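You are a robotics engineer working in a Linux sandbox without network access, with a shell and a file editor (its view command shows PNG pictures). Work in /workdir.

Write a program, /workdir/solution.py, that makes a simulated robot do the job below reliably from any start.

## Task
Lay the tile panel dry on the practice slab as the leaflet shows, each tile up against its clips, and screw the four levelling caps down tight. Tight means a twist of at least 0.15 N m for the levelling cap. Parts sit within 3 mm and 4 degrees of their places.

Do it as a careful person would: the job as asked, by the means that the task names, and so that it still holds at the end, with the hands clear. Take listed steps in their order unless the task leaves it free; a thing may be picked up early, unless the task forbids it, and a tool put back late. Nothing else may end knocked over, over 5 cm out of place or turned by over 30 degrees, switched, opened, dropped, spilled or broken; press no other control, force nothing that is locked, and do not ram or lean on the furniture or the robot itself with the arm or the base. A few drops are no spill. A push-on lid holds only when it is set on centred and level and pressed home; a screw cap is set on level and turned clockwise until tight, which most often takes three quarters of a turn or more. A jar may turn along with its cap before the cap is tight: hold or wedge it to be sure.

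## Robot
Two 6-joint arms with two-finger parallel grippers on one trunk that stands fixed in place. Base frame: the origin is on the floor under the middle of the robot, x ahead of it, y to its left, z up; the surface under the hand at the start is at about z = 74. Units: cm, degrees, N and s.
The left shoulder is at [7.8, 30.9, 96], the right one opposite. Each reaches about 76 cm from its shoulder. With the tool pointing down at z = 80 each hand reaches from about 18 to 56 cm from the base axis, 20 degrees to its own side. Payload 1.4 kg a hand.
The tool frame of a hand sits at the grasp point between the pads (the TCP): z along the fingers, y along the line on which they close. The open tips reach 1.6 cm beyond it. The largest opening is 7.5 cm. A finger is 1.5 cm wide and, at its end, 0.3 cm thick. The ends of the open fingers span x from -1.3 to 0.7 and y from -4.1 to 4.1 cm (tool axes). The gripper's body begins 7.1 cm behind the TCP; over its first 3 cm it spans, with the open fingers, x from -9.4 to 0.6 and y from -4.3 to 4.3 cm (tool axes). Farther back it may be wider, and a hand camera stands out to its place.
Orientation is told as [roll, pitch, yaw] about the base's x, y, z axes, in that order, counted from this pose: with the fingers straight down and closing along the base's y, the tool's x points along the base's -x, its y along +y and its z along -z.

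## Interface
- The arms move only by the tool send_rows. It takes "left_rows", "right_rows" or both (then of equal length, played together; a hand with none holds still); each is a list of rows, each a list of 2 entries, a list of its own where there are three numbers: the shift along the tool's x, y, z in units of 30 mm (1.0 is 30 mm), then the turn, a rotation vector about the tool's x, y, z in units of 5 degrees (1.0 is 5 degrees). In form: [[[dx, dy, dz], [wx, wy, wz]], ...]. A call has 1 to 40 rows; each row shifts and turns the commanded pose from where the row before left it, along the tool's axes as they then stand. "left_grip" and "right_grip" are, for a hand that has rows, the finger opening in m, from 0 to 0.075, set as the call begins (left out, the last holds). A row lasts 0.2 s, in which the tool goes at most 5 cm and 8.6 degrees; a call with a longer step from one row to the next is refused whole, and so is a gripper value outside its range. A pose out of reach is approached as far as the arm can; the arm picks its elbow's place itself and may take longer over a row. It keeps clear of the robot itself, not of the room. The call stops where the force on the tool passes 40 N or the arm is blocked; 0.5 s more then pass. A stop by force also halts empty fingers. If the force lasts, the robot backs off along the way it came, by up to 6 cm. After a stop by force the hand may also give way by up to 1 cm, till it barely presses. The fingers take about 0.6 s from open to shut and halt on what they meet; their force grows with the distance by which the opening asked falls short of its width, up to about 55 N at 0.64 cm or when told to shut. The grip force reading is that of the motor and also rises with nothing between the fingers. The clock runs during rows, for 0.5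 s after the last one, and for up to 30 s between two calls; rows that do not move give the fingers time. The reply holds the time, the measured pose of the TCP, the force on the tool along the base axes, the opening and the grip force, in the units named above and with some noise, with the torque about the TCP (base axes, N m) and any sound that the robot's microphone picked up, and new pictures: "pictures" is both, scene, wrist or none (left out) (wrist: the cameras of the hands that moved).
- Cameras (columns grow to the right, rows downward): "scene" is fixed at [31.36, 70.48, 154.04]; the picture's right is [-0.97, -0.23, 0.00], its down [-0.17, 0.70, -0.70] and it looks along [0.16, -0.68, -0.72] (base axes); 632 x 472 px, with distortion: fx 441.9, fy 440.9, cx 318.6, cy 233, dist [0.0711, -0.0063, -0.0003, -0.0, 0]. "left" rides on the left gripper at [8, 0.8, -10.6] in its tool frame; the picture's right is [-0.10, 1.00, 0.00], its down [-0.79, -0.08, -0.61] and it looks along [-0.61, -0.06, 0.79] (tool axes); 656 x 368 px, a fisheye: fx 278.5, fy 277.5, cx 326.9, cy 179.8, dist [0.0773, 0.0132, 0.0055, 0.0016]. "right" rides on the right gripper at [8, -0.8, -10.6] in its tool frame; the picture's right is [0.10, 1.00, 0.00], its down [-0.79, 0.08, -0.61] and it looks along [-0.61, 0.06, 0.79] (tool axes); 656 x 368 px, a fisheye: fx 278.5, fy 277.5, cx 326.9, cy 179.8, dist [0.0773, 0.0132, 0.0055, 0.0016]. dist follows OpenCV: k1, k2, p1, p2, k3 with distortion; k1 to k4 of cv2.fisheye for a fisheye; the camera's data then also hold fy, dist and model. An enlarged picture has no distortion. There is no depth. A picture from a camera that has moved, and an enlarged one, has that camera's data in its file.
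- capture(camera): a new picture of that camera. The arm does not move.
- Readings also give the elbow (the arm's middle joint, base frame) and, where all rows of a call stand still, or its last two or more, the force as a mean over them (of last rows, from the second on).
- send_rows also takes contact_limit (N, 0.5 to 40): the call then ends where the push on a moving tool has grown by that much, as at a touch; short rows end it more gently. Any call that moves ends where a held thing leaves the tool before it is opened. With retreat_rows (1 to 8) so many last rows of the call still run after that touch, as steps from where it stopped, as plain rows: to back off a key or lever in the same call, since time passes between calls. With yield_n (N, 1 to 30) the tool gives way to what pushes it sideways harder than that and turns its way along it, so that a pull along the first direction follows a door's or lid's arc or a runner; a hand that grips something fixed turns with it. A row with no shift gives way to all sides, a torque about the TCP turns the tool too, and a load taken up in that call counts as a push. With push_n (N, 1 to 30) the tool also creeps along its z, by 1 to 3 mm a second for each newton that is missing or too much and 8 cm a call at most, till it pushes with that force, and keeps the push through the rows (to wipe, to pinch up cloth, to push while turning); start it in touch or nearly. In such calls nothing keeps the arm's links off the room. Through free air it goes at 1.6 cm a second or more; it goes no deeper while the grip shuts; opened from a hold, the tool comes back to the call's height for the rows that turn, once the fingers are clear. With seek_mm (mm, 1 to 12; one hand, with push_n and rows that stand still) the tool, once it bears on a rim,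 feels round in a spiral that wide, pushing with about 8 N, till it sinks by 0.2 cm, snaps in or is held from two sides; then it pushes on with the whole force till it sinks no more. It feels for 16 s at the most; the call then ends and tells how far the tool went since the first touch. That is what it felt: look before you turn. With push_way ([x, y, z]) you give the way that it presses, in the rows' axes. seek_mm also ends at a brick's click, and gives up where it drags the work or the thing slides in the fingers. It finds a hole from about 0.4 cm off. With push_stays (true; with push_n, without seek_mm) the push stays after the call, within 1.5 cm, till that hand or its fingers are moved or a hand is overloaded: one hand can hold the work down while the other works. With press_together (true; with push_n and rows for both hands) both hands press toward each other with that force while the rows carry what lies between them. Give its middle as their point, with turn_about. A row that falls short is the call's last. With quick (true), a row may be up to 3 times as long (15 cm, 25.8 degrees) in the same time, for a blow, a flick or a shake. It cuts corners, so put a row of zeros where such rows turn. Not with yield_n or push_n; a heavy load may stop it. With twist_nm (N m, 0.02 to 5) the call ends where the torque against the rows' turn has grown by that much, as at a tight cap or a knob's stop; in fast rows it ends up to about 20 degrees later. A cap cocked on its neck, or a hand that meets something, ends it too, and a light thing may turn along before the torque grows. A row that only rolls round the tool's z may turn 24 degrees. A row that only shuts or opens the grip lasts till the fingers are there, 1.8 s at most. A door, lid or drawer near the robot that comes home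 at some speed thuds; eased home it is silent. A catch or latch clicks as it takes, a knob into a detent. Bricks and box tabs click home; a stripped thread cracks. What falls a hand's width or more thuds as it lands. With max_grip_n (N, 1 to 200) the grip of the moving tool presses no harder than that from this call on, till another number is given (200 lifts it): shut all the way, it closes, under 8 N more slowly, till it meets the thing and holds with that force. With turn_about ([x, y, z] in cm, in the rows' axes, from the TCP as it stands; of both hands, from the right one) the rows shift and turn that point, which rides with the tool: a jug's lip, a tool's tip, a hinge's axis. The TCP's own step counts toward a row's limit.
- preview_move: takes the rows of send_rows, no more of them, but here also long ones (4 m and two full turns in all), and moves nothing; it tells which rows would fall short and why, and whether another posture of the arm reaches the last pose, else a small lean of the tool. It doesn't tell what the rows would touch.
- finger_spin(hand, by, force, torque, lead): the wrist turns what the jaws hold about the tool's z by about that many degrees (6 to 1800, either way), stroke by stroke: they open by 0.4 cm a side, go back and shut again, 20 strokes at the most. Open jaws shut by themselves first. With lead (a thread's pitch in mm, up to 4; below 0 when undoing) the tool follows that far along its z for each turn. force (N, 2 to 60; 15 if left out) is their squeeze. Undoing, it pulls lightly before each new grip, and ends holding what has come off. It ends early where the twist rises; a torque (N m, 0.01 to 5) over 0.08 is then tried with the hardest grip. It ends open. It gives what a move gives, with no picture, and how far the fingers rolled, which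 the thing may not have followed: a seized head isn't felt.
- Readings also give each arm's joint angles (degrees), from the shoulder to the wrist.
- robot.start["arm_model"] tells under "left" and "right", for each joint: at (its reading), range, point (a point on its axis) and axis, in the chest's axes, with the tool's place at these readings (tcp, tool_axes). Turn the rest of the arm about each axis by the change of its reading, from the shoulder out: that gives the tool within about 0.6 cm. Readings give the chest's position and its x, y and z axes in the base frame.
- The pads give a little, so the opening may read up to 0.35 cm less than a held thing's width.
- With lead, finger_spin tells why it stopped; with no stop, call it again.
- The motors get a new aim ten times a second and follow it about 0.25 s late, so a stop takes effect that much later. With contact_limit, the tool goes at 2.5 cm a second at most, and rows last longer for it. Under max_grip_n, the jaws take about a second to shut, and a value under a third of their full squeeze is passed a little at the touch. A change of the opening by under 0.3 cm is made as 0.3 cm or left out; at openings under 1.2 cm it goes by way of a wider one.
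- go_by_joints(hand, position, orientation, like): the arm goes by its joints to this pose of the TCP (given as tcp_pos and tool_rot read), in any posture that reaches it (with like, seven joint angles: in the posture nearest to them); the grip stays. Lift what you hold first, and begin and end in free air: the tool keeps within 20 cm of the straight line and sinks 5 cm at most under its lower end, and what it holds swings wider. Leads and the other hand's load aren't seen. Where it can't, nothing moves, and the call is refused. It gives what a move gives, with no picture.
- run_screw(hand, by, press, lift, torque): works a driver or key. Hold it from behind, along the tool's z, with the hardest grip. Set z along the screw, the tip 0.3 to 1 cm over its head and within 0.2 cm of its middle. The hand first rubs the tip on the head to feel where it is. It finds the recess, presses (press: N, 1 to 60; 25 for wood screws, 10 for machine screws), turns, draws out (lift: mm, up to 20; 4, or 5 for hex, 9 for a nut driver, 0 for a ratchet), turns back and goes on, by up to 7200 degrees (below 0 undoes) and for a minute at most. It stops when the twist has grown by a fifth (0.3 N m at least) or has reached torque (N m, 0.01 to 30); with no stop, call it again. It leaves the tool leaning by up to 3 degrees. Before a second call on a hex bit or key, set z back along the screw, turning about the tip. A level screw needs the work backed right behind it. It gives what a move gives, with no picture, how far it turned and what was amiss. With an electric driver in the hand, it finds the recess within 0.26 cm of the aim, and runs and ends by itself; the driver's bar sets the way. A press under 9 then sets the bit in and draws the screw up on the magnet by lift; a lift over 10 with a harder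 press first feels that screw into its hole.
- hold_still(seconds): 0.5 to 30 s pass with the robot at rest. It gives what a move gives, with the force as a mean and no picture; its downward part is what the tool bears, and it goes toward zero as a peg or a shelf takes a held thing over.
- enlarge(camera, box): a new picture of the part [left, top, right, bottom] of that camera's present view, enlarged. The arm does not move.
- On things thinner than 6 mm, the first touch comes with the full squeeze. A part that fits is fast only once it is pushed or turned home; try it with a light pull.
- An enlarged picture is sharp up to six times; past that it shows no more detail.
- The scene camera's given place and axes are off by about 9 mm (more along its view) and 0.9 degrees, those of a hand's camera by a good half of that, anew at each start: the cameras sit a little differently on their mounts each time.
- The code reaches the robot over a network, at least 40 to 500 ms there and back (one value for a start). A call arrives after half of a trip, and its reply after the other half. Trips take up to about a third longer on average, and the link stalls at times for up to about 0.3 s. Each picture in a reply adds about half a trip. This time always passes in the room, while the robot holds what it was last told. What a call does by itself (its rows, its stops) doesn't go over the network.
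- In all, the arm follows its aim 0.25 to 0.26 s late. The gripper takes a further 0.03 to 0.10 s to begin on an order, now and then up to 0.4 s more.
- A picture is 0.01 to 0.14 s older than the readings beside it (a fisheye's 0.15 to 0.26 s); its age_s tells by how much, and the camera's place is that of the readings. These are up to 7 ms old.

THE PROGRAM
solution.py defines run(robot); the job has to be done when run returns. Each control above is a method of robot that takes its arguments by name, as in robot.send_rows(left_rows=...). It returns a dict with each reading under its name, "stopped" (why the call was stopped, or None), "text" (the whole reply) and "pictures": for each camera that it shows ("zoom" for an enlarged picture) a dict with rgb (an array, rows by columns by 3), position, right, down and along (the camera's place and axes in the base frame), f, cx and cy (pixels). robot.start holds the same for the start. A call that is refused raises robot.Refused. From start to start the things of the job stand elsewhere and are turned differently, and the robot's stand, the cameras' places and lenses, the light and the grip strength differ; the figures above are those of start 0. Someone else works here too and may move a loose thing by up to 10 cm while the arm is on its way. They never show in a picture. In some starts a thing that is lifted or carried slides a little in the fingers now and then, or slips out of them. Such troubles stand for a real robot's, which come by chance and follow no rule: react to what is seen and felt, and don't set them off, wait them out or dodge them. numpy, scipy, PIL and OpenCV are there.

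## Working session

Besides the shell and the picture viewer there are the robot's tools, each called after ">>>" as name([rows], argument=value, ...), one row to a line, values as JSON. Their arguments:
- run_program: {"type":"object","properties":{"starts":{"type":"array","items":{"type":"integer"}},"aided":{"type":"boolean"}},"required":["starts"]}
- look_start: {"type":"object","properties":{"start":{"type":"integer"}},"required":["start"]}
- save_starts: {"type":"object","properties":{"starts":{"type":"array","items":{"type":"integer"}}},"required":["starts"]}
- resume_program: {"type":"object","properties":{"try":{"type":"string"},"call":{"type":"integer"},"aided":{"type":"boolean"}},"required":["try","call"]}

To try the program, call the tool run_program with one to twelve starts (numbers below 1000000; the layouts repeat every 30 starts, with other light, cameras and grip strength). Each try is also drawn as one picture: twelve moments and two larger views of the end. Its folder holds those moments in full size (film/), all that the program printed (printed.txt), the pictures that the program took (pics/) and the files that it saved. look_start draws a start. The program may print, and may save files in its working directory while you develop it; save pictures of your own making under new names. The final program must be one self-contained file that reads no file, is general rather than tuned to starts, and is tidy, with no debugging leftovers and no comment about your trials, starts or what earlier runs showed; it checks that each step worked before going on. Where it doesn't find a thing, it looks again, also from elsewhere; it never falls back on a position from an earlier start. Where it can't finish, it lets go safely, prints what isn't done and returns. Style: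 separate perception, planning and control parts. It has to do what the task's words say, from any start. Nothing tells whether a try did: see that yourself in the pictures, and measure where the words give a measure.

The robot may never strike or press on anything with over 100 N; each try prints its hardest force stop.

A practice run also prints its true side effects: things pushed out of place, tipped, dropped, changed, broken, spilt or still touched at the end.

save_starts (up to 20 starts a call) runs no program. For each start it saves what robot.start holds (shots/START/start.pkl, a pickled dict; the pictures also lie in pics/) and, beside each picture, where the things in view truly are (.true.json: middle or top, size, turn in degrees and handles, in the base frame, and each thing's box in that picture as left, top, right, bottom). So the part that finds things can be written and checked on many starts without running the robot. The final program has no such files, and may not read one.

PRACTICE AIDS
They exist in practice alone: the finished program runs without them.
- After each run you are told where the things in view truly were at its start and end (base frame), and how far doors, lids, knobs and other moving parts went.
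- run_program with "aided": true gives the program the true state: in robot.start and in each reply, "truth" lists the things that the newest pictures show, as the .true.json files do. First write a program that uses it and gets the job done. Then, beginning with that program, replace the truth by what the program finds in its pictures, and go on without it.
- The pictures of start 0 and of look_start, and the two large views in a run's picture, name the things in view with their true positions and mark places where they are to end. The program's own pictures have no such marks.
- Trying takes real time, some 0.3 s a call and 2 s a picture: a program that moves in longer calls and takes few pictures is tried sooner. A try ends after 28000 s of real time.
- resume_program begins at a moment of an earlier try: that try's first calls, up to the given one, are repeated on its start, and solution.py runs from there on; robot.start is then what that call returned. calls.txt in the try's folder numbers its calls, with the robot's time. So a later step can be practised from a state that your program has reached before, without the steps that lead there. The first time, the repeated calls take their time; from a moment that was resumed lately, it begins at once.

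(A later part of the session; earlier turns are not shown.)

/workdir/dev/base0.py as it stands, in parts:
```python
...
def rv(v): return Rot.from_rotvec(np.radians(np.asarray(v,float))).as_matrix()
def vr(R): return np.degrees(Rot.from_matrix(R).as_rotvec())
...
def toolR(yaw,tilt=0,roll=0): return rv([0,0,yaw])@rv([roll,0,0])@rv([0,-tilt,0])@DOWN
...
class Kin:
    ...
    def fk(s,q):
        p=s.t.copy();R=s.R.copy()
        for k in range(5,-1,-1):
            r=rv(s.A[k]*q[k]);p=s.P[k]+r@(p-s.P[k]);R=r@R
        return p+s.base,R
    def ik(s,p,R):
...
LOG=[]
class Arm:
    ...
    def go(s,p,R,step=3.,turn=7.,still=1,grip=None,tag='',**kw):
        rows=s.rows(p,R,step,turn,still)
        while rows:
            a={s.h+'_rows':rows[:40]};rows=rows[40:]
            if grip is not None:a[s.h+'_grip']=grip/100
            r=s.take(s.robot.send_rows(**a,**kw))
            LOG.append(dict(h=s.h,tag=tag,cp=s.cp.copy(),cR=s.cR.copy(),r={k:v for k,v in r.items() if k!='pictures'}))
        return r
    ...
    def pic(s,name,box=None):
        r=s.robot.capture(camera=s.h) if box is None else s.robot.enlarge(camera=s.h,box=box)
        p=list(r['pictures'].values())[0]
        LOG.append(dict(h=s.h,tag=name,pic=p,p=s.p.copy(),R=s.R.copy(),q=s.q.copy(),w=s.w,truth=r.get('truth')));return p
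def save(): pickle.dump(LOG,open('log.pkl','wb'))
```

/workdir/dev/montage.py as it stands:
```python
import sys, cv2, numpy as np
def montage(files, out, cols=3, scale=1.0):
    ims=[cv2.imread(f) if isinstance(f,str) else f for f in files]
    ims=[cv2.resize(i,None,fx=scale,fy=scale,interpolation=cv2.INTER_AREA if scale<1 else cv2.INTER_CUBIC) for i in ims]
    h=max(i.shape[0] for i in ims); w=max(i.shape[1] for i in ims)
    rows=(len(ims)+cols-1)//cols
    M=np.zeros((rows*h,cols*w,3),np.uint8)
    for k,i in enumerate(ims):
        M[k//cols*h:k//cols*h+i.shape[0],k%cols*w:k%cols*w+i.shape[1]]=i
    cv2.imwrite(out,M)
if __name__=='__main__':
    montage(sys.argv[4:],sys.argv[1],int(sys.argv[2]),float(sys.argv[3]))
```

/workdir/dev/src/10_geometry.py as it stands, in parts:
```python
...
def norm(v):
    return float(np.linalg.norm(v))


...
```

>>> run_program(starts=[3,15], aided=true)

```text
start 3: the program ran to its end; ended at 133 s after 98 calls; force stops 0; side effects: none; picture: runs/006_start3/film.png
truly, at the start (base frame, cm): black brick tile middle [36.6, -28.4, 75.7], turned -2.0 degrees; white brick tile middle [38.0, 36.0, 75.7], turned 0.0 degrees; white brick tile middle [50.7, 44.0, 75.7], turned 2.0 degrees; white brick tile middle [38.2, -40.5, 75.6], turned -112.0 degrees; green brick tile middle [38.0, 44.0, 75.7], turned 0.0 degrees; green brick tile middle [38.0, 28.0, 75.7], turned 2.0 degrees; white brick tile middle [50.7, 28.0, 75.7], turned -2.0 degrees; green brick tile middle [50.7, 36.0, 75.7], turned 0.0 degrees; green brick tile middle [36.5, -20.4, 75.7], turned 2.0 degrees; levelling clip middle [49.4, -18.6, 76.8], turned -161.0 degrees; levelling clip middle [45.6, -23.9, 76.8], turned 87.0 degrees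; levelling clip middle [46.8, -31.2, 76.8], turned 0.0 degrees; levelling clip middle [46.8, -37.0, 76.8], turned 0.0 degrees; edge trim middle [52.4, -37.3, 75.9], turned 2.0 degrees; edge trim middle [59.3, -28.3, 75.9], turned 0.0 degrees; levelling cap middle [60.7, 45.0, 76.9], turned -90.0 degrees
truly, at the end (base frame, cm): black brick tile middle [36.6, -28.4, 75.7], turned -2.0 degrees; white brick tile middle [38.0, 36.0, 75.7], turned 0.0 degrees; white brick tile middle [50.7, 44.0, 75.7], turned 2.0 degrees; white brick tile middle [38.2, -40.5, 75.6], turned -112.0 degrees; green brick tile middle [38.0, 44.0, 75.7], turned 0.0 degrees; green brick tile middle [38.0, 28.0, 75.7], turned 2.0 degrees; white brick tile middle [50.7, 28.0, 75.7], turned -2.0 degrees; green brick tile middle [50.7, 36.0, 75.7], turned 0.0 degrees; green brick tile middle [36.5, -20.4, 75.7], turned 2.0 degrees; levelling clip middle [49.4, -18.6, 76.8], turned -161.0 degrees; levelling clip middle [45.6, -23.9, 76.8], turned 87.0 degrees; levelling clip middle [46.8, -31.2, 76.8], turned 0.0 degrees; levelling clip middle [46.8, -37.0, 76.8], turned 0.0 degrees; edge trim middle [52.4, -37.3, 75.9], turned 2.0 degrees; edge trim middle [59.3, -28.3, 75.9], turned 0.0 degrees; levelling cap middle [60.7, 45.0, 76.9], turned -90.0 degrees
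every row is in reach
50.77860768307685 every row is in reach
52.61318600335306 right hand would fall short: row 1 (row 1: joint 4 at its end (1 is at the shoulder); short by 1.7 cm and 0.0 degrees; no clear posture reaches the last pose from here; it does with the tool turned by [11.0, -11.0, 0.0] degrees about the base axes)
53.53490771779372 right hand would fall short: row 1 (row 1: joint 4 at its end (1 is at the shoulder); short by 2.7 cm and 0.0 degrees; no clear posture reaches the last pose from here; it does with the tool turned by [11.0, -11.0, 0.0] degrees about the base axes)
r 109.6 byjoints cmd [ 40. -25.  92.] err [ 0.17  0.38 -0.7 ] rot [ 0.   0.8 -0.5] dq [ 0.42  1.5  -0.47 -0.24 -0.12  0.92] F [ 4.6  1.8 -1.4] w 7.5 0.1 d=41.8
r 110.7 byjoints cmd [ 40. -25.  92.] err [ 0.16  0.37 -0.69] rot [ 0.   0.8 -0.4] dq [ 0.42  1.47 -0.45 -0.23 -0.11  0.82] F [ 3.8  0.9 -0.3] w 7.5 0.1 d=41.8
r 112.0 zero cmd [ 40. -25.  92.] err [ 0.16  0.36 -0.69] rot [ 0.   0.7 -0.5] dq [ 0.4   1.37 -0.32 -0.36 -0.1   0.9 ] F [ 5.   1.4 -0.5] w 7.5 0.2 d=41.8
r 113.9 far cmd [ 49. -30.  90.] err [0.04 0.   0.5 ] rot [-0.01 -1.2  -0.7 ] dq [-0.06 -1.53  1.42 -1.08  0.01  0.64] F [-11.8  -0.1  -2.5] w 7.5 0.2 d=48.9
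None [ 0.  48.4 53.  77.5 90.   0.7]
r 115.2 far cmd [ 50. -30.  90.] err [0.09 0.   0.59] rot [-0.01 -1.1  -0.6 ] dq [-0.05 -1.27  0.82 -0.64  0.01  0.55] F [-12.8   0.5  -3.2] w 7.5 0.0 d=49.8
None [ 0.  52.5 45.2 81.2 90.   0.6]
r 116.5 far cmd [ 50.5 -30.   90. ] err [0.02 0.02 0.62] rot [-0.01 -1.   -0.6 ] dq [-0.03 -1.45  1.13 -0.67  0.01  0.57] F [-13.5   0.2  -3.1] w 7.5 0.1 d=50.3
None [ 0.  54.5 41.5 82.9 90.   0.6]
r 117.8 far cmd [ 51. -30.  90.] err [-0.06  0.05  0.67] rot [-0.01 -1.1  -0.6 ] dq [ 0.01 -2.18  2.42 -1.33  0.01  0.61] F [-13.2  -0.2  -2.5] w 7.5 0.1 d=50.7
None [ 0.  56.5 37.6 84.8 90.   0.6]
r 119.1 far cmd [ 51.5 -30.   90. ] err [0.34 0.12 0.98] rot [-0.01 -2.2  -0.5 ] dq [ 0.1  -2.47  2.14 -1.88  0.02  0.6 ] F [-5.3  0.5 -0.6] w 7.5 0.0 d=51.2
None [ 0.1 59.6 30.9 87.3 90.1  0.6]
r 122.8  cmd [35. -8. 92.] err [-0.09  0.18 -0.64] rot [-0.39  1.5  -1.11] dq [-0.11  1.8  -1.15  0.72 -0.74  0.98] F [ 4.9  4.6 -0.7] w 3.04 0.2 d=42.3
r 131.6  cmd [ 40. -12.  92.] err [-0.19  0.13  0.37] rot [ 0.72 -0.62  1.2 ] dq [ 0.26 -1.3   1.1  -0.69 -0.34 -0.94] F [-7.9 -4.1 -1.1] w 3.04 0.1 d=45.5

start 15: the program ran to its end; ended at 112 s after 98 calls; force stops 0; side effects: none; picture: runs/006_start15/film.png
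truly, at the start (base frame, cm): black brick tile middle [42.4, -27.3, 75.7], turned -4.0 degrees; white brick tile middle [44.3, 36.0, 75.7], turned 0.0 degrees; white brick tile middle [57.0, 44.0, 75.7], turned 2.0 degrees; white brick tile middle [37.8, -37.8, 75.7], turned 83.0 degrees; green brick tile middle [44.3, 44.0, 75.7], turned 0.0 degrees; green brick tile middle [44.3, 28.0, 75.7], turned 2.0 degrees; white brick tile middle [57.0, 28.0, 75.7], turned -2.0 degrees; green brick tile middle [57.0, 36.0, 75.7], turned 0.0 degrees; green brick tile middle [42.7, -19.3, 75.7], turned 0.0 degrees; levelling clip middle [53.0, -19.1, 76.8], turned -2.0 degrees; levelling clip middle [54.4, -25.3, 76.8], turned 164.0 degrees; levelling clip middle [52.5, -30.6, 76.8], turned -2.0 degrees; levelling clip middle [54.7, -37.5, 76.8], turned -114.0 degrees; edge trim middle [59.6, -28.0, 75.9], turned -2.0 degrees; edge trim middle [65.1, -28.3, 75.9], turned -2.0 degrees; levelling cap middle [67.0, 45.0, 76.9], turned -90.0 degrees
truly, at the end (base frame, cm): black brick tile middle [42.4, -27.3, 75.7], turned -4.0 degrees; white brick tile middle [44.3, 36.0, 75.7], turned 0.0 degrees; white brick tile middle [57.0, 44.0, 75.7], turned 2.0 degrees; white brick tile middle [37.8, -37.8, 75.7], turned 83.0 degrees; green brick tile middle [44.3, 44.0, 75.7], turned 0.0 degrees; green brick tile middle [44.3, 28.0, 75.7], turned 2.0 degrees; white brick tile middle [57.0, 28.0, 75.7], turned -2.0 degrees; green brick tile middle [57.0, 36.0, 75.7], turned 0.0 degrees; green brick tile middle [42.7, -19.3, 75.7], turned 0.0 degrees; levelling clip middle [53.0, -19.1, 76.8], turned -2.0 degrees; levelling clip middle [54.4, -25.3, 76.8], turned 164.0 degrees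; levelling clip middle [52.5, -30.6, 76.8], turned -2.0 degrees; levelling clip middle [54.7, -37.5, 76.8], turned -114.0 degrees; edge trim middle [59.6, -28.0, 75.9], turned -2.0 degrees; edge trim middle [65.1, -28.3, 75.9], turned -2.0 degrees; levelling cap middle [67.0, 45.0, 76.9], turned -90.0 degrees
every row is in reach
50.77860768307686 every row is in reach
52.61318600335306 right hand would fall short: row 1 (row 1: joint 4 at its end (1 is at the shoulder); short by 1.7 cm and 0.0 degrees; no clear posture reaches the last pose from here; it does with the tool turned by [11.0, -11.0, 0.0] degrees about the base axes)
53.53490771779372 right hand would fall short: row 1 (row 1: joint 4 at its end (1 is at the shoulder); short by 2.7 cm and 0.0 degrees; no clear posture reaches the last pose from here; it does with the tool turned by [11.0, -11.0, 0.0] degrees about the base axes)
r 91.7 byjoints cmd [ 40. -25.  92.] err [-0.22  0.31 -0.65] rot [-0.1  1.1 -0.2] dq [ 0.45  0.9   0.37 -0.16 -0.05  0.65] F [ 1.8  2.2 -0.9] w 7.5 0.2 d=41.8
r 92.6 byjoints cmd [ 40. -25.  92.] err [-0.22  0.3  -0.65] rot [-0.1  1.1 -0.2] dq [ 0.44  0.89  0.37 -0.17 -0.05  0.64] F [ 2.   0.9 -0.9] w 7.5 0.0 d=41.8
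r 93.7 zero cmd [ 40. -25.  92.] err [-0.21  0.29 -0.64] rot [-0.1  1.1 -0.2] dq [ 0.42  0.91  0.33 -0.14 -0.05  0.62] F [ 3.2  0.4 -2. ] w 7.5 0.1 d=41.8
r 95.4 far cmd [ 49. -30.  90.] err [0.01 0.27 0.36] rot [-0.  -1.  -0.5] dq [ 0.28 -1.37  1.47 -1.1   0.01  0.78] F [-11.   -0.2  -2.2] w 7.5 0.1 d=48.9
None [ 0.3 48.5 53.  77.5 90.   0.8]
r 96.5 far cmd [ 50. -30.  90.] err [0.06 0.28 0.62] rot [-0.  -1.1 -0.4] dq [ 0.3  -1.38  0.95 -0.67  0.01  0.7 ] F [-13.9  -0.2  -2.7] w 7.5 0.0 d=49.8
None [ 0.3 52.4 45.4 81.1 90.   0.7]
r 97.6 far cmd [ 50.5 -30.   90. ] err [-0.03  0.29  0.5 ] rot [-0.  -0.9 -0.4] dq [ 0.31 -1.57  1.63 -0.96  0.01  0.71] F [-12.6   0.7  -2.2] w 7.5 0.1 d=50.3
None [ 0.3 54.5 41.8 82.8 90.   0.7]
r 98.7 far cmd [ 51. -30.  90.] err [0.08 0.29 0.52] rot [-0.  -1.  -0.4] dq [ 0.3  -1.34  1.18 -0.84  0.01  0.7 ] F [-13.8   0.5  -2.7] w 7.5 0.1 d=50.7
None [ 0.3 57.4 36.3 85.3 90.   0.7]
r 99.8 far cmd [ 51.5 -30.   90. ] err [-0.07  0.28  0.58] rot [-0.  -1.  -0.4] dq [ 0.29 -2.55  3.41 -1.87  0.01  0.69] F [-13.2   0.1  -3.1] w 7.5 0.1 d=51.2
None [ 0.3 59.6 32.  87.4 90.   0.7]
r 103.3  cmd [35. -8. 92.] err [-0.15  0.03 -0.71] rot [-0.59  1.21 -1.01] dq [-0.06  1.41 -0.36  0.24 -0.38  0.94] F [6.2 6.6 1.1] w 3.04 0.1 d=42.3
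r 111.4  cmd [ 40. -12.  92.] err [-0.29  0.09  0.26] rot [ 0.48 -0.41  1.5 ] dq [ 0.35 -1.24  1.31 -0.66 -0.23 -1.15] F [-8.  -3.9 -3.3] w 3.04 0.0 d=45.5
```

```bash
cd /workdir; python3 - <<'E'
import pickle,numpy as np
np.set_printoptions(precision=2,suppress=True,linewidth=170,formatter={'float':lambda x:f'{x:5.2f}'})
A=[[e for e in pickle.load(open(f'runs/006_start{s}/log.pkl','rb')) if 'c' in e] for s in (3,15)]
for i in range(len(A[0])):
    if A[0][i]['tag']=='back':continue
    print(A[0][i]['tag'][:3],A[0][i]['n'],*[f"lag {L[i]['c']-L[i]['m']} mv {np.clip(L[i]['m']-L[i-1]['m'],-9,9)}" for L in A[:1]],'lag',A[1][i]['c']-A[1][i]['m'])
E
python3 dev/montage.py dev/view/m.png 2 1 $(ls runs/006_start15/pics/*zoom.png) $(ls runs/006_start15/pics/*left.png | tail -1)
```

```text
pre 4 lag [ 0.54  1.63 -1.50  1.29  0.93  0.96] mv [ 5.21 -9.00  9.00 -9.00  2.92 -9.00] lag [ 0.55  1.55 -1.40  0.91  1.12  0.76]
ste 1 lag [ 0.57  1.64 -1.52  1.29  0.79  0.95] mv [ 0.03  0.05 -0.05  0.06  0.20  0.07] lag [ 0.51  1.38 -1.06  0.58  0.89  0.77]
ste 1 lag [ 0.59  1.60 -1.36  1.15  0.68  0.89] mv [ 0.04  0.09 -0.22  0.20  0.17  0.12] lag [ 0.46  1.33 -1.01  0.65  0.89  0.73]
ste 1 lag [ 0.62  1.63 -1.36  1.17  0.70  0.94] mv [ 0.02  0.03 -0.05  0.03  0.04  0.01] lag [ 0.51  1.40 -1.06  0.71  0.95  0.78]
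ste 1 lag [ 0.54  1.70 -1.43  1.22  0.73  0.83] mv [ 0.15 -0.00  0.01  0.01  0.03  0.17] lag [ 0.56  1.45 -1.12  0.77  1.01  0.84]
ste 1 lag [ 0.58  1.76 -1.51  1.31  0.78  0.88] mv [ 0.01 -0.00  0.02 -0.03  0.00  0.01] lag [ 0.51  1.51 -1.24  0.77  0.95  0.64]
ste 1 lag [ 0.62  1.82 -1.57  1.37  0.80  0.93] mv [ 0.02  0.00 -0.00 -0.00  0.05  0.01] lag [ 0.53  1.47 -1.21  0.62  0.95  0.63]
ste 1 lag [ 0.68  1.32 -0.83  0.64  0.88  0.89] mv [-0.00  0.56 -0.79  0.80 -0.02  0.10] lag [ 0.57  1.54 -1.26  0.68  1.02  0.68]
ste 1 lag [ 0.61  1.39 -0.91  0.68  0.93  0.83] mv [ 0.13 -0.01  0.02  0.02  0.01  0.12] lag [ 0.58  1.55 -1.26  0.76  1.04  0.57]
ste 1 lag [ 0.63  1.44 -0.97  0.75  0.98  0.93] mv [ 0.03  0.02 -0.01 -0.02  0.01 -0.04] lag [ 0.62  1.59 -1.28  0.78  1.11  0.62]
ste 1 lag [ 0.55  1.51 -1.03  0.79  0.97  0.76] mv [ 0.15 -0.01  0.01  0.02  0.07  0.22] lag [ 0.61  1.66 -1.39  0.88  1.17  0.59]
ste 1 lag [ 0.52  1.54 -1.06  0.84  0.81  0.63] mv [ 0.08  0.03 -0.04  0.02  0.22  0.19] lag [ 0.64  1.69 -1.39  0.91  1.22  0.64]
ste 1 lag [ 0.57  1.60 -1.11  0.90  0.87  0.69] mv [ 0.01  0.00 -0.00 -0.00 -0.00  0.00] lag [ 0.65  1.74 -1.43  0.96  1.27  0.63]
pre 4 lag [-0.51 -2.19  1.08 -1.27 -0.56 -0.82] mv [-0.42 -0.21  1.81 -0.82 -0.77 -0.69] lag [-0.45 -2.14  0.52 -0.66 -0.60 -0.69]
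ste 1 lag [-0.49 -2.34  1.21 -1.22 -0.40 -0.84] mv [-0.16  0.00  0.02 -0.21 -0.31 -0.13] lag [-0.60 -2.22  0.62 -0.51 -0.69 -0.64]
ste 1 lag [-0.59 -1.97  0.45 -0.68 -0.55 -0.75] mv [-0.06 -0.52  0.90 -0.68  0.00 -0.23] lag [-0.74 -2.35  0.77 -0.67 -0.84 -0.78]
ste 1 lag [-0.60 -2.05  0.50 -0.58 -0.68 -0.74] mv [-0.14 -0.07  0.10 -0.25 -0.02 -0.17] lag [-0.70 -2.50  0.94 -0.80 -0.97 -0.79]
ste 1 lag [-0.54 -2.12  0.60 -0.69 -0.51 -0.73] mv [-0.21 -0.07  0.06 -0.05 -0.32 -0.15] lag [-0.58 -2.46  0.99 -0.76 -0.54 -0.61]
ste 1 lag [-0.56 -2.17  0.81 -0.88 -0.46 -0.77] mv [-0.13 -0.10 -0.07  0.04 -0.20 -0.12] lag [-0.69 -2.17  0.84 -0.54 -0.67 -0.73]
ste 1 lag [-0.60 -2.30  0.90 -0.99 -0.60 -0.81] mv [-0.11 -0.02  0.06 -0.03 -0.01 -0.10] lag [-0.77 -2.31  0.99 -0.70 -0.82 -0.90]
ste 1 lag [-0.65 -2.45  1.06 -1.14 -0.69 -0.81] mv [-0.10 -0.01 -0.01 -0.00 -0.06 -0.15] lag [-0.77 -2.08  0.65 -0.53 -0.90 -0.72]
ste 1 lag [-0.49 -1.93  0.35 -0.61 -0.51 -0.71] mv [-0.31 -0.67  0.86 -0.68 -0.33 -0.25] lag [-0.77 -2.23  0.81 -0.67 -0.97 -0.70]
ste 1 lag [-0.62 -2.08  0.52 -0.76 -0.60 -0.75] mv [-0.02 -0.00 -0.01 -0.00 -0.06 -0.11] lag [-0.52 -2.16  0.80 -0.51 -0.68 -0.85]
ste 1 lag [-0.62 -2.25  0.70 -0.88 -0.70 -0.78] mv [-0.15  0.02 -0.03 -0.03 -0.05 -0.13] lag [-0.65 -2.27  0.88 -0.57 -0.74 -0.99]
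ste 1 lag [-0.51 -2.15  0.52 -0.74 -0.58 -0.70] mv [-0.26 -0.25  0.33 -0.29 -0.27 -0.23] lag [-0.61 -2.01  0.81 -0.63 -0.76 -0.79]
ste 1 lag [-0.54 -2.07  0.54 -0.51 -0.52 -0.69] mv [-0.12 -0.22  0.13 -0.38 -0.20 -0.16] lag [-0.73 -2.13  0.89 -0.70 -0.85 -0.88]
rep 1 lag [-0.71 -2.83  1.47 -1.57 -0.84 -0.98] mv [-0.38 -0.22  1.81 -0.13 -0.61 -0.52] lag [-0.48 -2.23  0.86 -0.80 -0.63 -0.66]
rep 1 lag [-0.79 -2.52  1.21 -1.36 -0.92 -1.21] mv [-0.45 -0.31  1.27 -0.22 -0.73 -0.51] lag [-0.73 -2.74  1.20 -1.39 -0.94 -1.09]
rep 1 lag [-0.75 -2.77  1.87 -1.67 -0.92 -1.19] mv [-0.37 -0.09  0.99 -0.03 -0.65 -0.47] lag [-0.67 -2.33  0.67 -1.00 -0.72 -0.91]
rep 4 lag [-0.64 -2.46  1.15 -1.28 -0.74 -0.99] mv [-0.45 -0.38  1.87 -0.57 -0.80 -0.41] lag [-0.67 -2.19  0.74 -0.70 -0.75 -1.00]
rep 4 lag [-0.60 -2.04  0.39 -0.75 -0.82 -1.06] mv [-0.65 -1.02  2.94 -1.50 -0.79 -0.71] lag [-0.63 -2.30  1.00 -0.97 -0.86 -1.03]
rep 4 lag [-0.52 -2.19  0.60 -0.85 -0.76 -1.07] mv [-0.63 -0.31  1.25 -0.27 -0.76 -0.25] lag [-0.57 -2.11  0.78 -0.88 -0.70 -1.00]
pre 4 lag [ 0.46  1.85 -1.80  1.45  0.69  0.79] mv [-2.15  9.00 -9.00  9.00  0.68  9.00] lag [ 0.43  1.73 -1.65  1.01  0.97  0.68]
ste 1 lag [ 0.40  1.88 -1.82  1.28  0.57  0.54] mv [ 0.12  0.03 -0.05  0.23  0.18  0.31] lag [ 0.47  1.77 -1.62  0.88  0.95  0.58]
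ste 1 lag [ 0.43  1.86 -1.77  1.33  0.62  0.54] mv [ 0.03  0.08 -0.10  0.01  0.02  0.06] lag [ 0.52  1.83 -1.67  0.94  1.01  0.63]
ste 1 lag [ 0.47  1.97 -1.94  1.49  0.68  0.58] mv [ 0.03 -0.06  0.11 -0.10 -0.01  0.02] lag [ 0.46  1.82 -1.62  0.99  1.08  0.58]
ste 1 lag [ 0.49  2.03 -2.00  1.58  0.74  0.63] mv [ 0.04  0.01  0.00 -0.03  0.01  0.01] lag [ 0.51  1.88 -1.68  1.08  1.13  0.64]
ste 1 lag [ 0.54  2.09 -2.06  1.64  0.80  0.68] mv [ 0.01  0.00 -0.00 -0.00 -0.00  0.01] lag [ 0.35  1.61 -1.45  0.85  0.66  0.58]
ste 1 lag [ 0.53  1.96 -1.81  1.39  0.83  0.65] mv [ 0.08  0.18 -0.31  0.31  0.03  0.09] lag [ 0.40  1.63 -1.44  0.88  0.67  0.63]
ste 1 lag [ 0.60  1.62 -1.37  1.05  0.92  0.71] mv [-0.02  0.40 -0.50  0.39 -0.03 -0.00] lag [ 0.44  1.66 -1.45  0.95  0.73  0.63]
ste 1 lag [ 0.65  1.68 -1.42  1.12  0.98  0.77] mv [ 0.01  0.00 -0.00 -0.00 -0.00  0.01] lag [ 0.49  1.71 -1.51  1.01  0.79  0.68]
ste 1 lag [ 0.68  1.73 -1.47  1.19  1.03  0.86] mv [ 0.03  0.00 -0.01 -0.01  0.02 -0.03] lag [ 0.41  1.78 -1.53  1.10  0.85  0.63]
ste 1 lag [ 0.40  1.88 -1.72  1.34  0.60  0.45] mv [ 0.34 -0.08  0.19 -0.09  0.49  0.47] lag [ 0.46  1.82 -1.59  1.18  0.91  0.69]
ste 1 lag [ 0.43  1.90 -1.72  1.36  0.56  0.34] mv [ 0.03  0.03 -0.06  0.04  0.10  0.17] lag [ 0.51  1.91 -1.73  1.24  0.94  0.34]
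ste 1 lag [ 0.42  1.95 -1.78  1.44  0.62  0.32] mv [ 0.06  0.01 -0.01 -0.01  0.01  0.08] lag [ 0.55  1.95 -1.75  1.27  0.97  0.33]
pre 4 lag [-0.21 -1.61 -0.21 -0.38 -0.49 -0.90] mv [-0.86 -0.44  2.43 -1.18 -1.10 -0.98] lag [-0.53 -1.78 -0.48 -0.14 -0.69 -0.81]
ste 1 lag [-0.35 -1.81  0.07 -0.51 -0.56 -0.94] mv [-0.01  0.05 -0.13 -0.02 -0.08 -0.11] lag [-0.67 -1.75 -0.40  0.15 -0.84 -0.80]
ste 1 lag [-0.35 -1.89  0.12 -0.56 -0.47 -0.70] mv [-0.15 -0.07  0.11 -0.11 -0.23 -0.38] lag [-0.57 -1.86 -0.25  0.06 -0.69 -0.82]
ste 1 lag [-0.45 -2.04  0.28 -0.69 -0.51 -0.78] mv [-0.05  0.00 -0.01 -0.01 -0.11 -0.07] lag [-0.63 -1.98 -0.11 -0.11 -0.74 -0.87]
ste 1 lag [-0.45 -1.74 -0.37 -0.06 -0.47 -0.89] mv [-0.14 -0.45  0.79 -0.78 -0.19 -0.03] lag [-0.59 -2.12  0.05 -0.25 -0.60 -0.92]
ste 1 lag [-0.60 -1.88 -0.22 -0.12 -0.63 -1.04] mv [-0.00 -0.01 -0.00 -0.09  0.01 -0.00] lag [-0.65 -2.09  0.06 -0.25 -0.66 -0.97]
ste 1 lag [-0.70 -2.10  0.15 -0.40 -0.72 -1.22] mv [-0.05  0.08 -0.22  0.13 -0.06  0.03] lag [-0.71 -1.66 -0.28  0.02 -0.81 -1.12]
ste 1 lag [-0.56 -1.79 -0.11 -0.12 -0.66 -0.87] mv [-0.28 -0.46  0.41 -0.43 -0.21 -0.50] lag [-0.60 -1.83 -0.19  0.13 -0.60 -0.64]
ste 1 lag [-0.54 -1.66 -0.58  0.02 -0.55 -0.93] mv [-0.17 -0.28  0.62 -0.29 -0.26 -0.09] lag [-0.65 -1.96 -0.08 -0.05 -0.70 -0.58]
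ste 1 lag [-0.55 -1.73 -0.41 -0.09 -0.53 -1.06] mv [-0.14 -0.08 -0.02 -0.04 -0.18 -0.02] lag [-0.67 -2.08  0.09 -0.21 -0.69 -0.66]
ste 1 lag [-0.68 -1.87 -0.26 -0.25 -0.68 -1.20] mv [-0.02 -0.01 -0.00  0.01  0.01 -0.01] lag [-0.58 -2.24  0.22 -0.38 -0.58 -0.64]
ste 1 lag [-0.46 -1.71 -0.43  0.07 -0.63 -0.81] mv [-0.36 -0.31  0.32 -0.47 -0.20 -0.54] lag [-0.67 -1.71 -0.30  0.21 -0.74 -0.77]
ste 1 lag [-0.58 -1.86 -0.17 -0.08 -0.79 -0.79] mv [-0.04 -0.00 -0.11  0.00  0.01 -0.17] lag [-0.48 -1.77 -0.33  0.29 -0.62 -0.80]
rep 1 lag [-0.60 -1.88 -0.39 -0.16 -0.56 -1.00] mv [-0.39 -0.45  2.21 -1.05 -0.81 -0.50] lag [-0.51 -2.38  0.12 -0.65 -0.87 -1.01]
rep 1 lag [-0.42 -1.63 -1.17  0.13 -0.68 -1.01] mv [-0.52 -0.50  2.33 -0.87 -0.60 -0.32] lag [-0.72 -2.27 -0.47 -0.36 -1.09 -1.22]
rep 1 lag [-0.48 -1.93 -0.55 -0.16 -0.78 -1.04] mv [-0.27 -0.05  1.69 -0.59 -0.52 -0.24] lag [-0.62 -1.66 -1.17  0.26 -0.69 -0.91]
rep 4 lag [-0.51 -1.57 -0.77  0.13 -0.77 -1.21] mv [-0.31 -0.58  1.60 -0.88 -0.48 -0.15] lag [-0.58 -1.54 -0.67  0.14 -0.80 -0.99]
rep 4 lag [-0.54 -1.84 -0.25 -0.35 -0.82 -1.08] mv [-0.49 -0.37  1.99 -0.72 -0.47 -0.49] lag [-0.65 -1.69 -0.42  0.10 -0.80 -0.84]
rep 4 lag [-0.58 -1.26 -1.48  0.43 -0.57 -1.09] mv [-0.47 -0.48  2.21 -1.12 -0.81 -0.39] lag [-0.62 -1.92 -0.54 -0.06 -0.79 -1.02]
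```

View /workdir/dev/view/m.png

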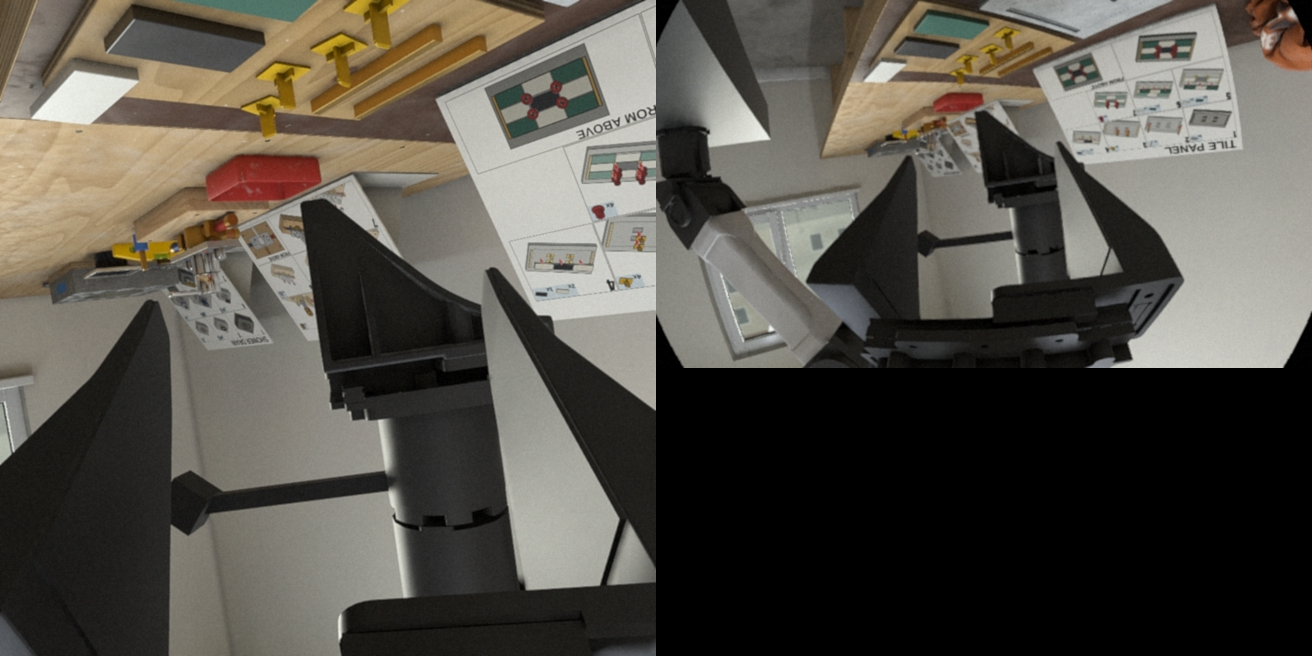

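```bash
cd /workdir; python3 - <<'E'
exec(open('dev/base0.py').read())
np.set_printoptions(precision=2,suppress=True,linewidth=170,formatter={'float':lambda x:f'{x:5.2f}'})
k=Kin('right')
A=[[e for e in pickle.load(open(f'runs/006_start{s}/log.pkl','rb')) if 'c' in e] for s in (3,15)]
for i in range(len(A[0])):
    if A[0][i]['tag']=='back':continue
    o=[]
    for L in A:
        pc,Rc=k.fk(L[i]['c']);p,R=k.fk(L[i]['m']);az=rv([0,0,-L[i]['m'][0]])
        o.append(f"err {az@(p-pc)} rot {az@vr(R@Rc.T)} F {az@L[i]['F']}")
    if i<34 or A[0][i]['tag']=='rep':print(A[0][i]['tag'][:3],*o)
E
```

```text
pre err [ 0.14 -0.26  0.66] rot [ 0.71 -1.36  0.60] F [-10.81 -0.85 -0.30] err [ 0.01 -0.20  0.64] rot [ 0.94 -1.02  0.43] F [-11.14  0.08 -0.40]
ste err [ 0.13 -0.32  0.66] rot [ 0.57 -1.36  0.53] F [-10.97 -1.43 -1.30] err [ 0.01 -0.23  0.65] rot [ 0.71 -0.86  0.43] F [-13.09 -0.74 -0.50]
ste err [ 0.15 -0.36  0.70] rot [ 0.48 -1.34  0.43] F [-11.08 -0.48 -1.80] err [ 0.05 -0.19  0.63] rot [ 0.71 -0.93  0.44] F [-9.42 -1.15  0.20]
ste err [ 0.16 -0.40  0.73] rot [ 0.48 -1.39  0.44] F [-11.12 -0.79 -0.70] err [ 0.07 -0.22  0.66] rot [ 0.76 -1.00  0.45] F [-9.50 -1.55 -1.30]
ste err [ 0.16 -0.30  0.75] rot [ 0.54 -1.44  0.43] F [-9.10 -1.63  0.50] err [ 0.08 -0.25  0.68] rot [ 0.81 -1.06  0.47] F [-9.06 -1.09  0.00]
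ste err [ 0.17 -0.33  0.76] rot [ 0.58 -1.50  0.45] F [-7.58 -1.24 -0.50] err [ 0.03 -0.20  0.67] rot [ 0.80 -1.00  0.32] F [-12.04 -2.19  0.10]
ste err [ 0.18 -0.36  0.78] rot [ 0.59 -1.56  0.46] F [-8.04 -0.57  0.40] err [-0.03 -0.22  0.65] rot [ 0.81 -0.84  0.29] F [-11.66 -0.70 -1.10]
ste err [ 0.14 -0.38  0.70] rot [ 0.68 -1.07  0.37] F [-11.93 -0.59 -0.80] err [-0.01 -0.24  0.69] rot [ 0.86 -0.92  0.31] F [-11.71 -0.79 -0.80]
ste err [ 0.13 -0.30  0.72] rot [ 0.74 -1.10  0.40] F [-10.95 -0.82 -0.20] err [ 0.02 -0.23  0.69] rot [ 0.91 -1.01  0.20] F [-10.94 -1.48  0.20]
ste err [ 0.14 -0.32  0.73] rot [ 0.77 -1.16  0.47] F [-10.27 -1.03 -0.10] err [ 0.04 -0.25  0.72] rot [ 0.96 -1.05  0.22] F [-10.54 -0.89 -1.00]
ste err [ 0.15 -0.23  0.76] rot [ 0.80 -1.22  0.40] F [-9.06 -1.48  0.00] err [ 0.04 -0.22  0.73] rot [ 1.03 -1.12  0.21] F [-11.08 -1.29 -0.40]
ste err [ 0.16 -0.25  0.78] rot [ 0.67 -1.28  0.26] F [-9.34 -0.89  0.00] err [ 0.06 -0.24  0.75] rot [ 1.06 -1.17  0.24] F [-11.08 -1.28 -0.20]
ste err [ 0.17 -0.28  0.80] rot [ 0.72 -1.34  0.28] F [-10.19 -0.80 -0.30] err [ 0.07 -0.23  0.77] rot [ 1.12 -1.22  0.22] F [-7.58 -1.87 -0.10]
pre err [-0.47  0.33 -1.30] rot [-0.35  2.36 -0.42] F [10.26  1.51 -1.40] err [-0.49  0.26 -1.50] rot [-0.41  2.26 -0.36] F [11.08  0.68 -1.10]
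ste err [-0.41  0.36 -1.36] rot [-0.19  2.32 -0.41] F [ 7.95  0.64 -0.30] err [-0.39  0.35 -1.51] rot [-0.52  2.08 -0.18] F [ 9.78  0.97 -0.90]
ste err [-0.49  0.39 -1.39] rot [-0.35  2.17 -0.27] F [11.44  0.54 -0.70] err [-0.41  0.44 -1.56] rot [-0.62  2.23 -0.22] F [10.09  1.16 -1.10]
ste err [-0.44  0.36 -1.43] rot [-0.48  2.11 -0.28] F [ 9.65  0.53 -1.40] err [-0.41  0.37 -1.61] rot [-0.75  2.35 -0.30] F [ 5.84  1.10 -2.10]
ste err [-0.45  0.36 -1.46] rot [-0.32  2.20 -0.30] F [11.41  1.73 -1.20] err [-0.35  0.38 -1.55] rot [-0.37  2.22 -0.14] F [11.56  0.87 -1.00]
ste err [-0.42  0.39 -1.40] rot [-0.26  2.22 -0.30] F [ 9.26  1.65 -1.20] err [-0.26  0.44 -1.38] rot [-0.47  1.85 -0.18] F [10.83  1.67 -0.60]
ste err [-0.45  0.39 -1.47] rot [-0.38  2.38 -0.34] F [ 9.15  2.38 -0.50] err [-0.28  0.48 -1.43] rot [-0.56  2.00 -0.30] F [11.10  1.55 -1.50]
ste err [-0.46  0.41 -1.52] rot [-0.46  2.51 -0.31] F [ 8.83  1.00 -1.10] err [-0.34  0.45 -1.40] rot [-0.68  1.95 -0.15] F [ 9.98  1.33 -0.90]
ste err [-0.49  0.32 -1.41] rot [-0.31  2.18 -0.33] F [ 9.24  0.75 -0.20] err [-0.34  0.42 -1.44] rot [-0.75  2.08 -0.15] F [ 8.45  1.62 -0.70]
ste err [-0.50  0.41 -1.46] rot [-0.38  2.31 -0.26] F [10.42  1.42 -1.90] err [-0.26  0.31 -1.39] rot [-0.44  1.86 -0.47] F [11.48  0.63  0.20]
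ste err [-0.49  0.38 -1.52] rot [-0.47  2.42 -0.31] F [ 6.96  0.59 -1.10] err [-0.27  0.41 -1.44] rot [-0.45  1.95 -0.49] F [ 8.68  1.24 -1.30]
ste err [-0.50  0.32 -1.51] rot [-0.37  2.36 -0.31] F [10.93  0.94 -0.80] err [-0.27  0.36 -1.27] rot [-0.52  1.82 -0.35] F [11.65  0.81 -0.50]
ste err [-0.37  0.36 -1.44] rot [-0.32  2.03 -0.26] F [10.33  0.35  0.10] err [-0.28  0.44 -1.33] rot [-0.58  1.93 -0.34] F [ 9.11  1.52 -0.60]
rep err [-0.51  0.44 -1.66] rot [-0.54  2.93 -0.44] F [11.39  1.48 -1.50] err [-0.37  0.27 -1.43] rot [-0.43  2.17 -0.32] F [12.75  1.15 -0.30]
rep err [-0.48  0.50 -1.52] rot [-0.57  2.66 -0.61] F [12.22  1.10 -1.30] err [-0.55  0.43 -1.70] rot [-0.62  2.92 -0.56] F [11.09  1.29 -0.90]
rep err [-0.33  0.46 -1.43] rot [-0.57  2.57 -0.64] F [11.18  1.24 -0.80] err [-0.57  0.42 -1.60] rot [-0.45  2.65 -0.39] F [10.79  0.88 -1.20]
rep err [-0.47  0.40 -1.50] rot [-0.45  2.59 -0.50] F [10.37  1.41  0.10] err [-0.38  0.42 -1.45] rot [-0.46  2.14 -0.49] F [11.30  1.53 -0.20]
rep err [-0.55  0.35 -1.49] rot [-0.51  2.40 -0.64] F [11.21  0.60 -1.00] err [-0.38  0.36 -1.43] rot [-0.55  2.27 -0.59] F [12.22  0.91 -0.80]
rep err [-0.52  0.30 -1.52] rot [-0.45  2.43 -0.72] F [11.15  0.97 -0.90] err [-0.41  0.35 -1.37] rot [-0.41  2.20 -0.58] F [11.60  0.76 -0.20]
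rep err [-0.62  0.36 -1.82] rot [-0.55  2.44 -0.40] F [14.33  1.02 -0.80] err [-0.70  0.19 -2.04] rot [-0.86  2.92 -0.49] F [13.82 -0.05 -1.40]
rep err [-0.78  0.16 -1.96] rot [-0.68  2.68 -0.59] F [13.15  1.92 -0.70] err [-0.83  0.31 -2.23] rot [-1.08  3.13 -0.49] F [12.80  1.45 -1.20]
rep err [-0.69  0.18 -1.95] rot [-0.77  2.66 -0.56] F [12.63  0.18 -0.30] err [-0.76  0.34 -1.99] rot [-0.68  2.59 -0.29] F [12.38  0.34 -1.00]
rep err [-0.58  0.22 -1.74] rot [-0.76  2.23 -0.70] F [13.75  0.61 -0.20] err [-0.54  0.27 -1.67] rot [-0.79  2.08 -0.41] F [12.02  1.12 -0.70]
rep err [-0.62  0.23 -1.74] rot [-0.81  2.45 -0.53] F [14.04  0.82 -0.10] err [-0.50  0.34 -1.69] rot [-0.79  2.03 -0.19] F [13.84  1.40 -1.10]
rep err [-0.72  0.34 -1.78] rot [-0.56  2.33 -0.51] F [14.36  1.97  0.20] err [-0.66  0.31 -1.94] rot [-0.78  2.55 -0.39] F [11.77  1.00 -1.20]
```

```bash
cd /workdir
cat > dev/exp/e4.py <<'E'
def look_pose(a,tgt,yaw,tilt,roll,dist):
    R=toolR(yaw,tilt,roll);look=R@np.array([-0.37,0,0.93]);tgt=np.array(tgt,float)
    for i in range(60):
        p=tgt-look*dist-R@np.array([8,0,-10.6]);q,d=a.k.ik(p,R)
        if d<50.2 and q[3]<85: break
        tgt[:2]+=0.5*(a.k.base[:2]-tgt[:2])/np.linalg.norm(a.k.base[:2]-tgt[:2])
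    return p,R
def run(robot):
    A={h:Arm(robot,h) for h in ('left','right')}
    tr=[t for t in robot.start['truth'] if 'cap' in t['name']][0]['centre']
    S=np.array([tr[0]-12,tr[1]-41,76.2])
    LOG.append(dict(tag='S',S=S,start={k:v for k,v in robot.start.items()}))
    for h,a in A.items():
        if abs(a.p[1])<35: a.go((28,42*a.k.sg,96),toolR(0,0),step=4.5,still=0)
    for h,a in A.items():
        g=a.k.sg
        a.go((36,12*g,97),toolR(-20*g,10),step=4.5,still=2);a.pic('first')
        for i,(yaw,tilt,roll,dist) in enumerate([(-30,10,0,24),(-85,0,12,20),(45,15,-10,22),(0,28,0,19)]):
            a.go(*look_pose(a,S+[0,3*g,0],yaw*g,tilt,roll*g,dist),step=4,turn=8,still=2,grip=3 if i==2 else 7.5);a.pic('cal')
            if i in(0,2):a.pic('tips',[225,60,430,265])
        for dx,dy,tilt in ((3,26,10),(3,38,10),(-13,38,0),(-13,26,0)):
            a.go(*look_pose(a,S+[dx+3*(tilt>0),dy*g,-1],0,tilt,0,30),step=4,turn=8,still=2);a.pic('board')
        if h=='left':
            a.go(*look_pose(a,S+[14,21,-1],-10,25,0,19),step=4,turn=8,still=2);a.pic('near');a.pic('nearz',[215,0,440,225])
        else:
            a.go(*look_pose(a,S+[-1,-40,-1],-40,10,0,19),step=4,turn=8,still=2);a.pic('near');a.pic('nearz',[215,0,440,225])
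        a.go((28,42*g,96),toolR(0,0),step=4.5,turn=8,still=0)
    r=robot.capture(camera='scene');LOG.append(dict(tag='scene',pic=r['pictures']['scene']))
    save()
E
cat dev/base0.py dev/exp/e4.py > solution.py
```

```text
(no output)
```

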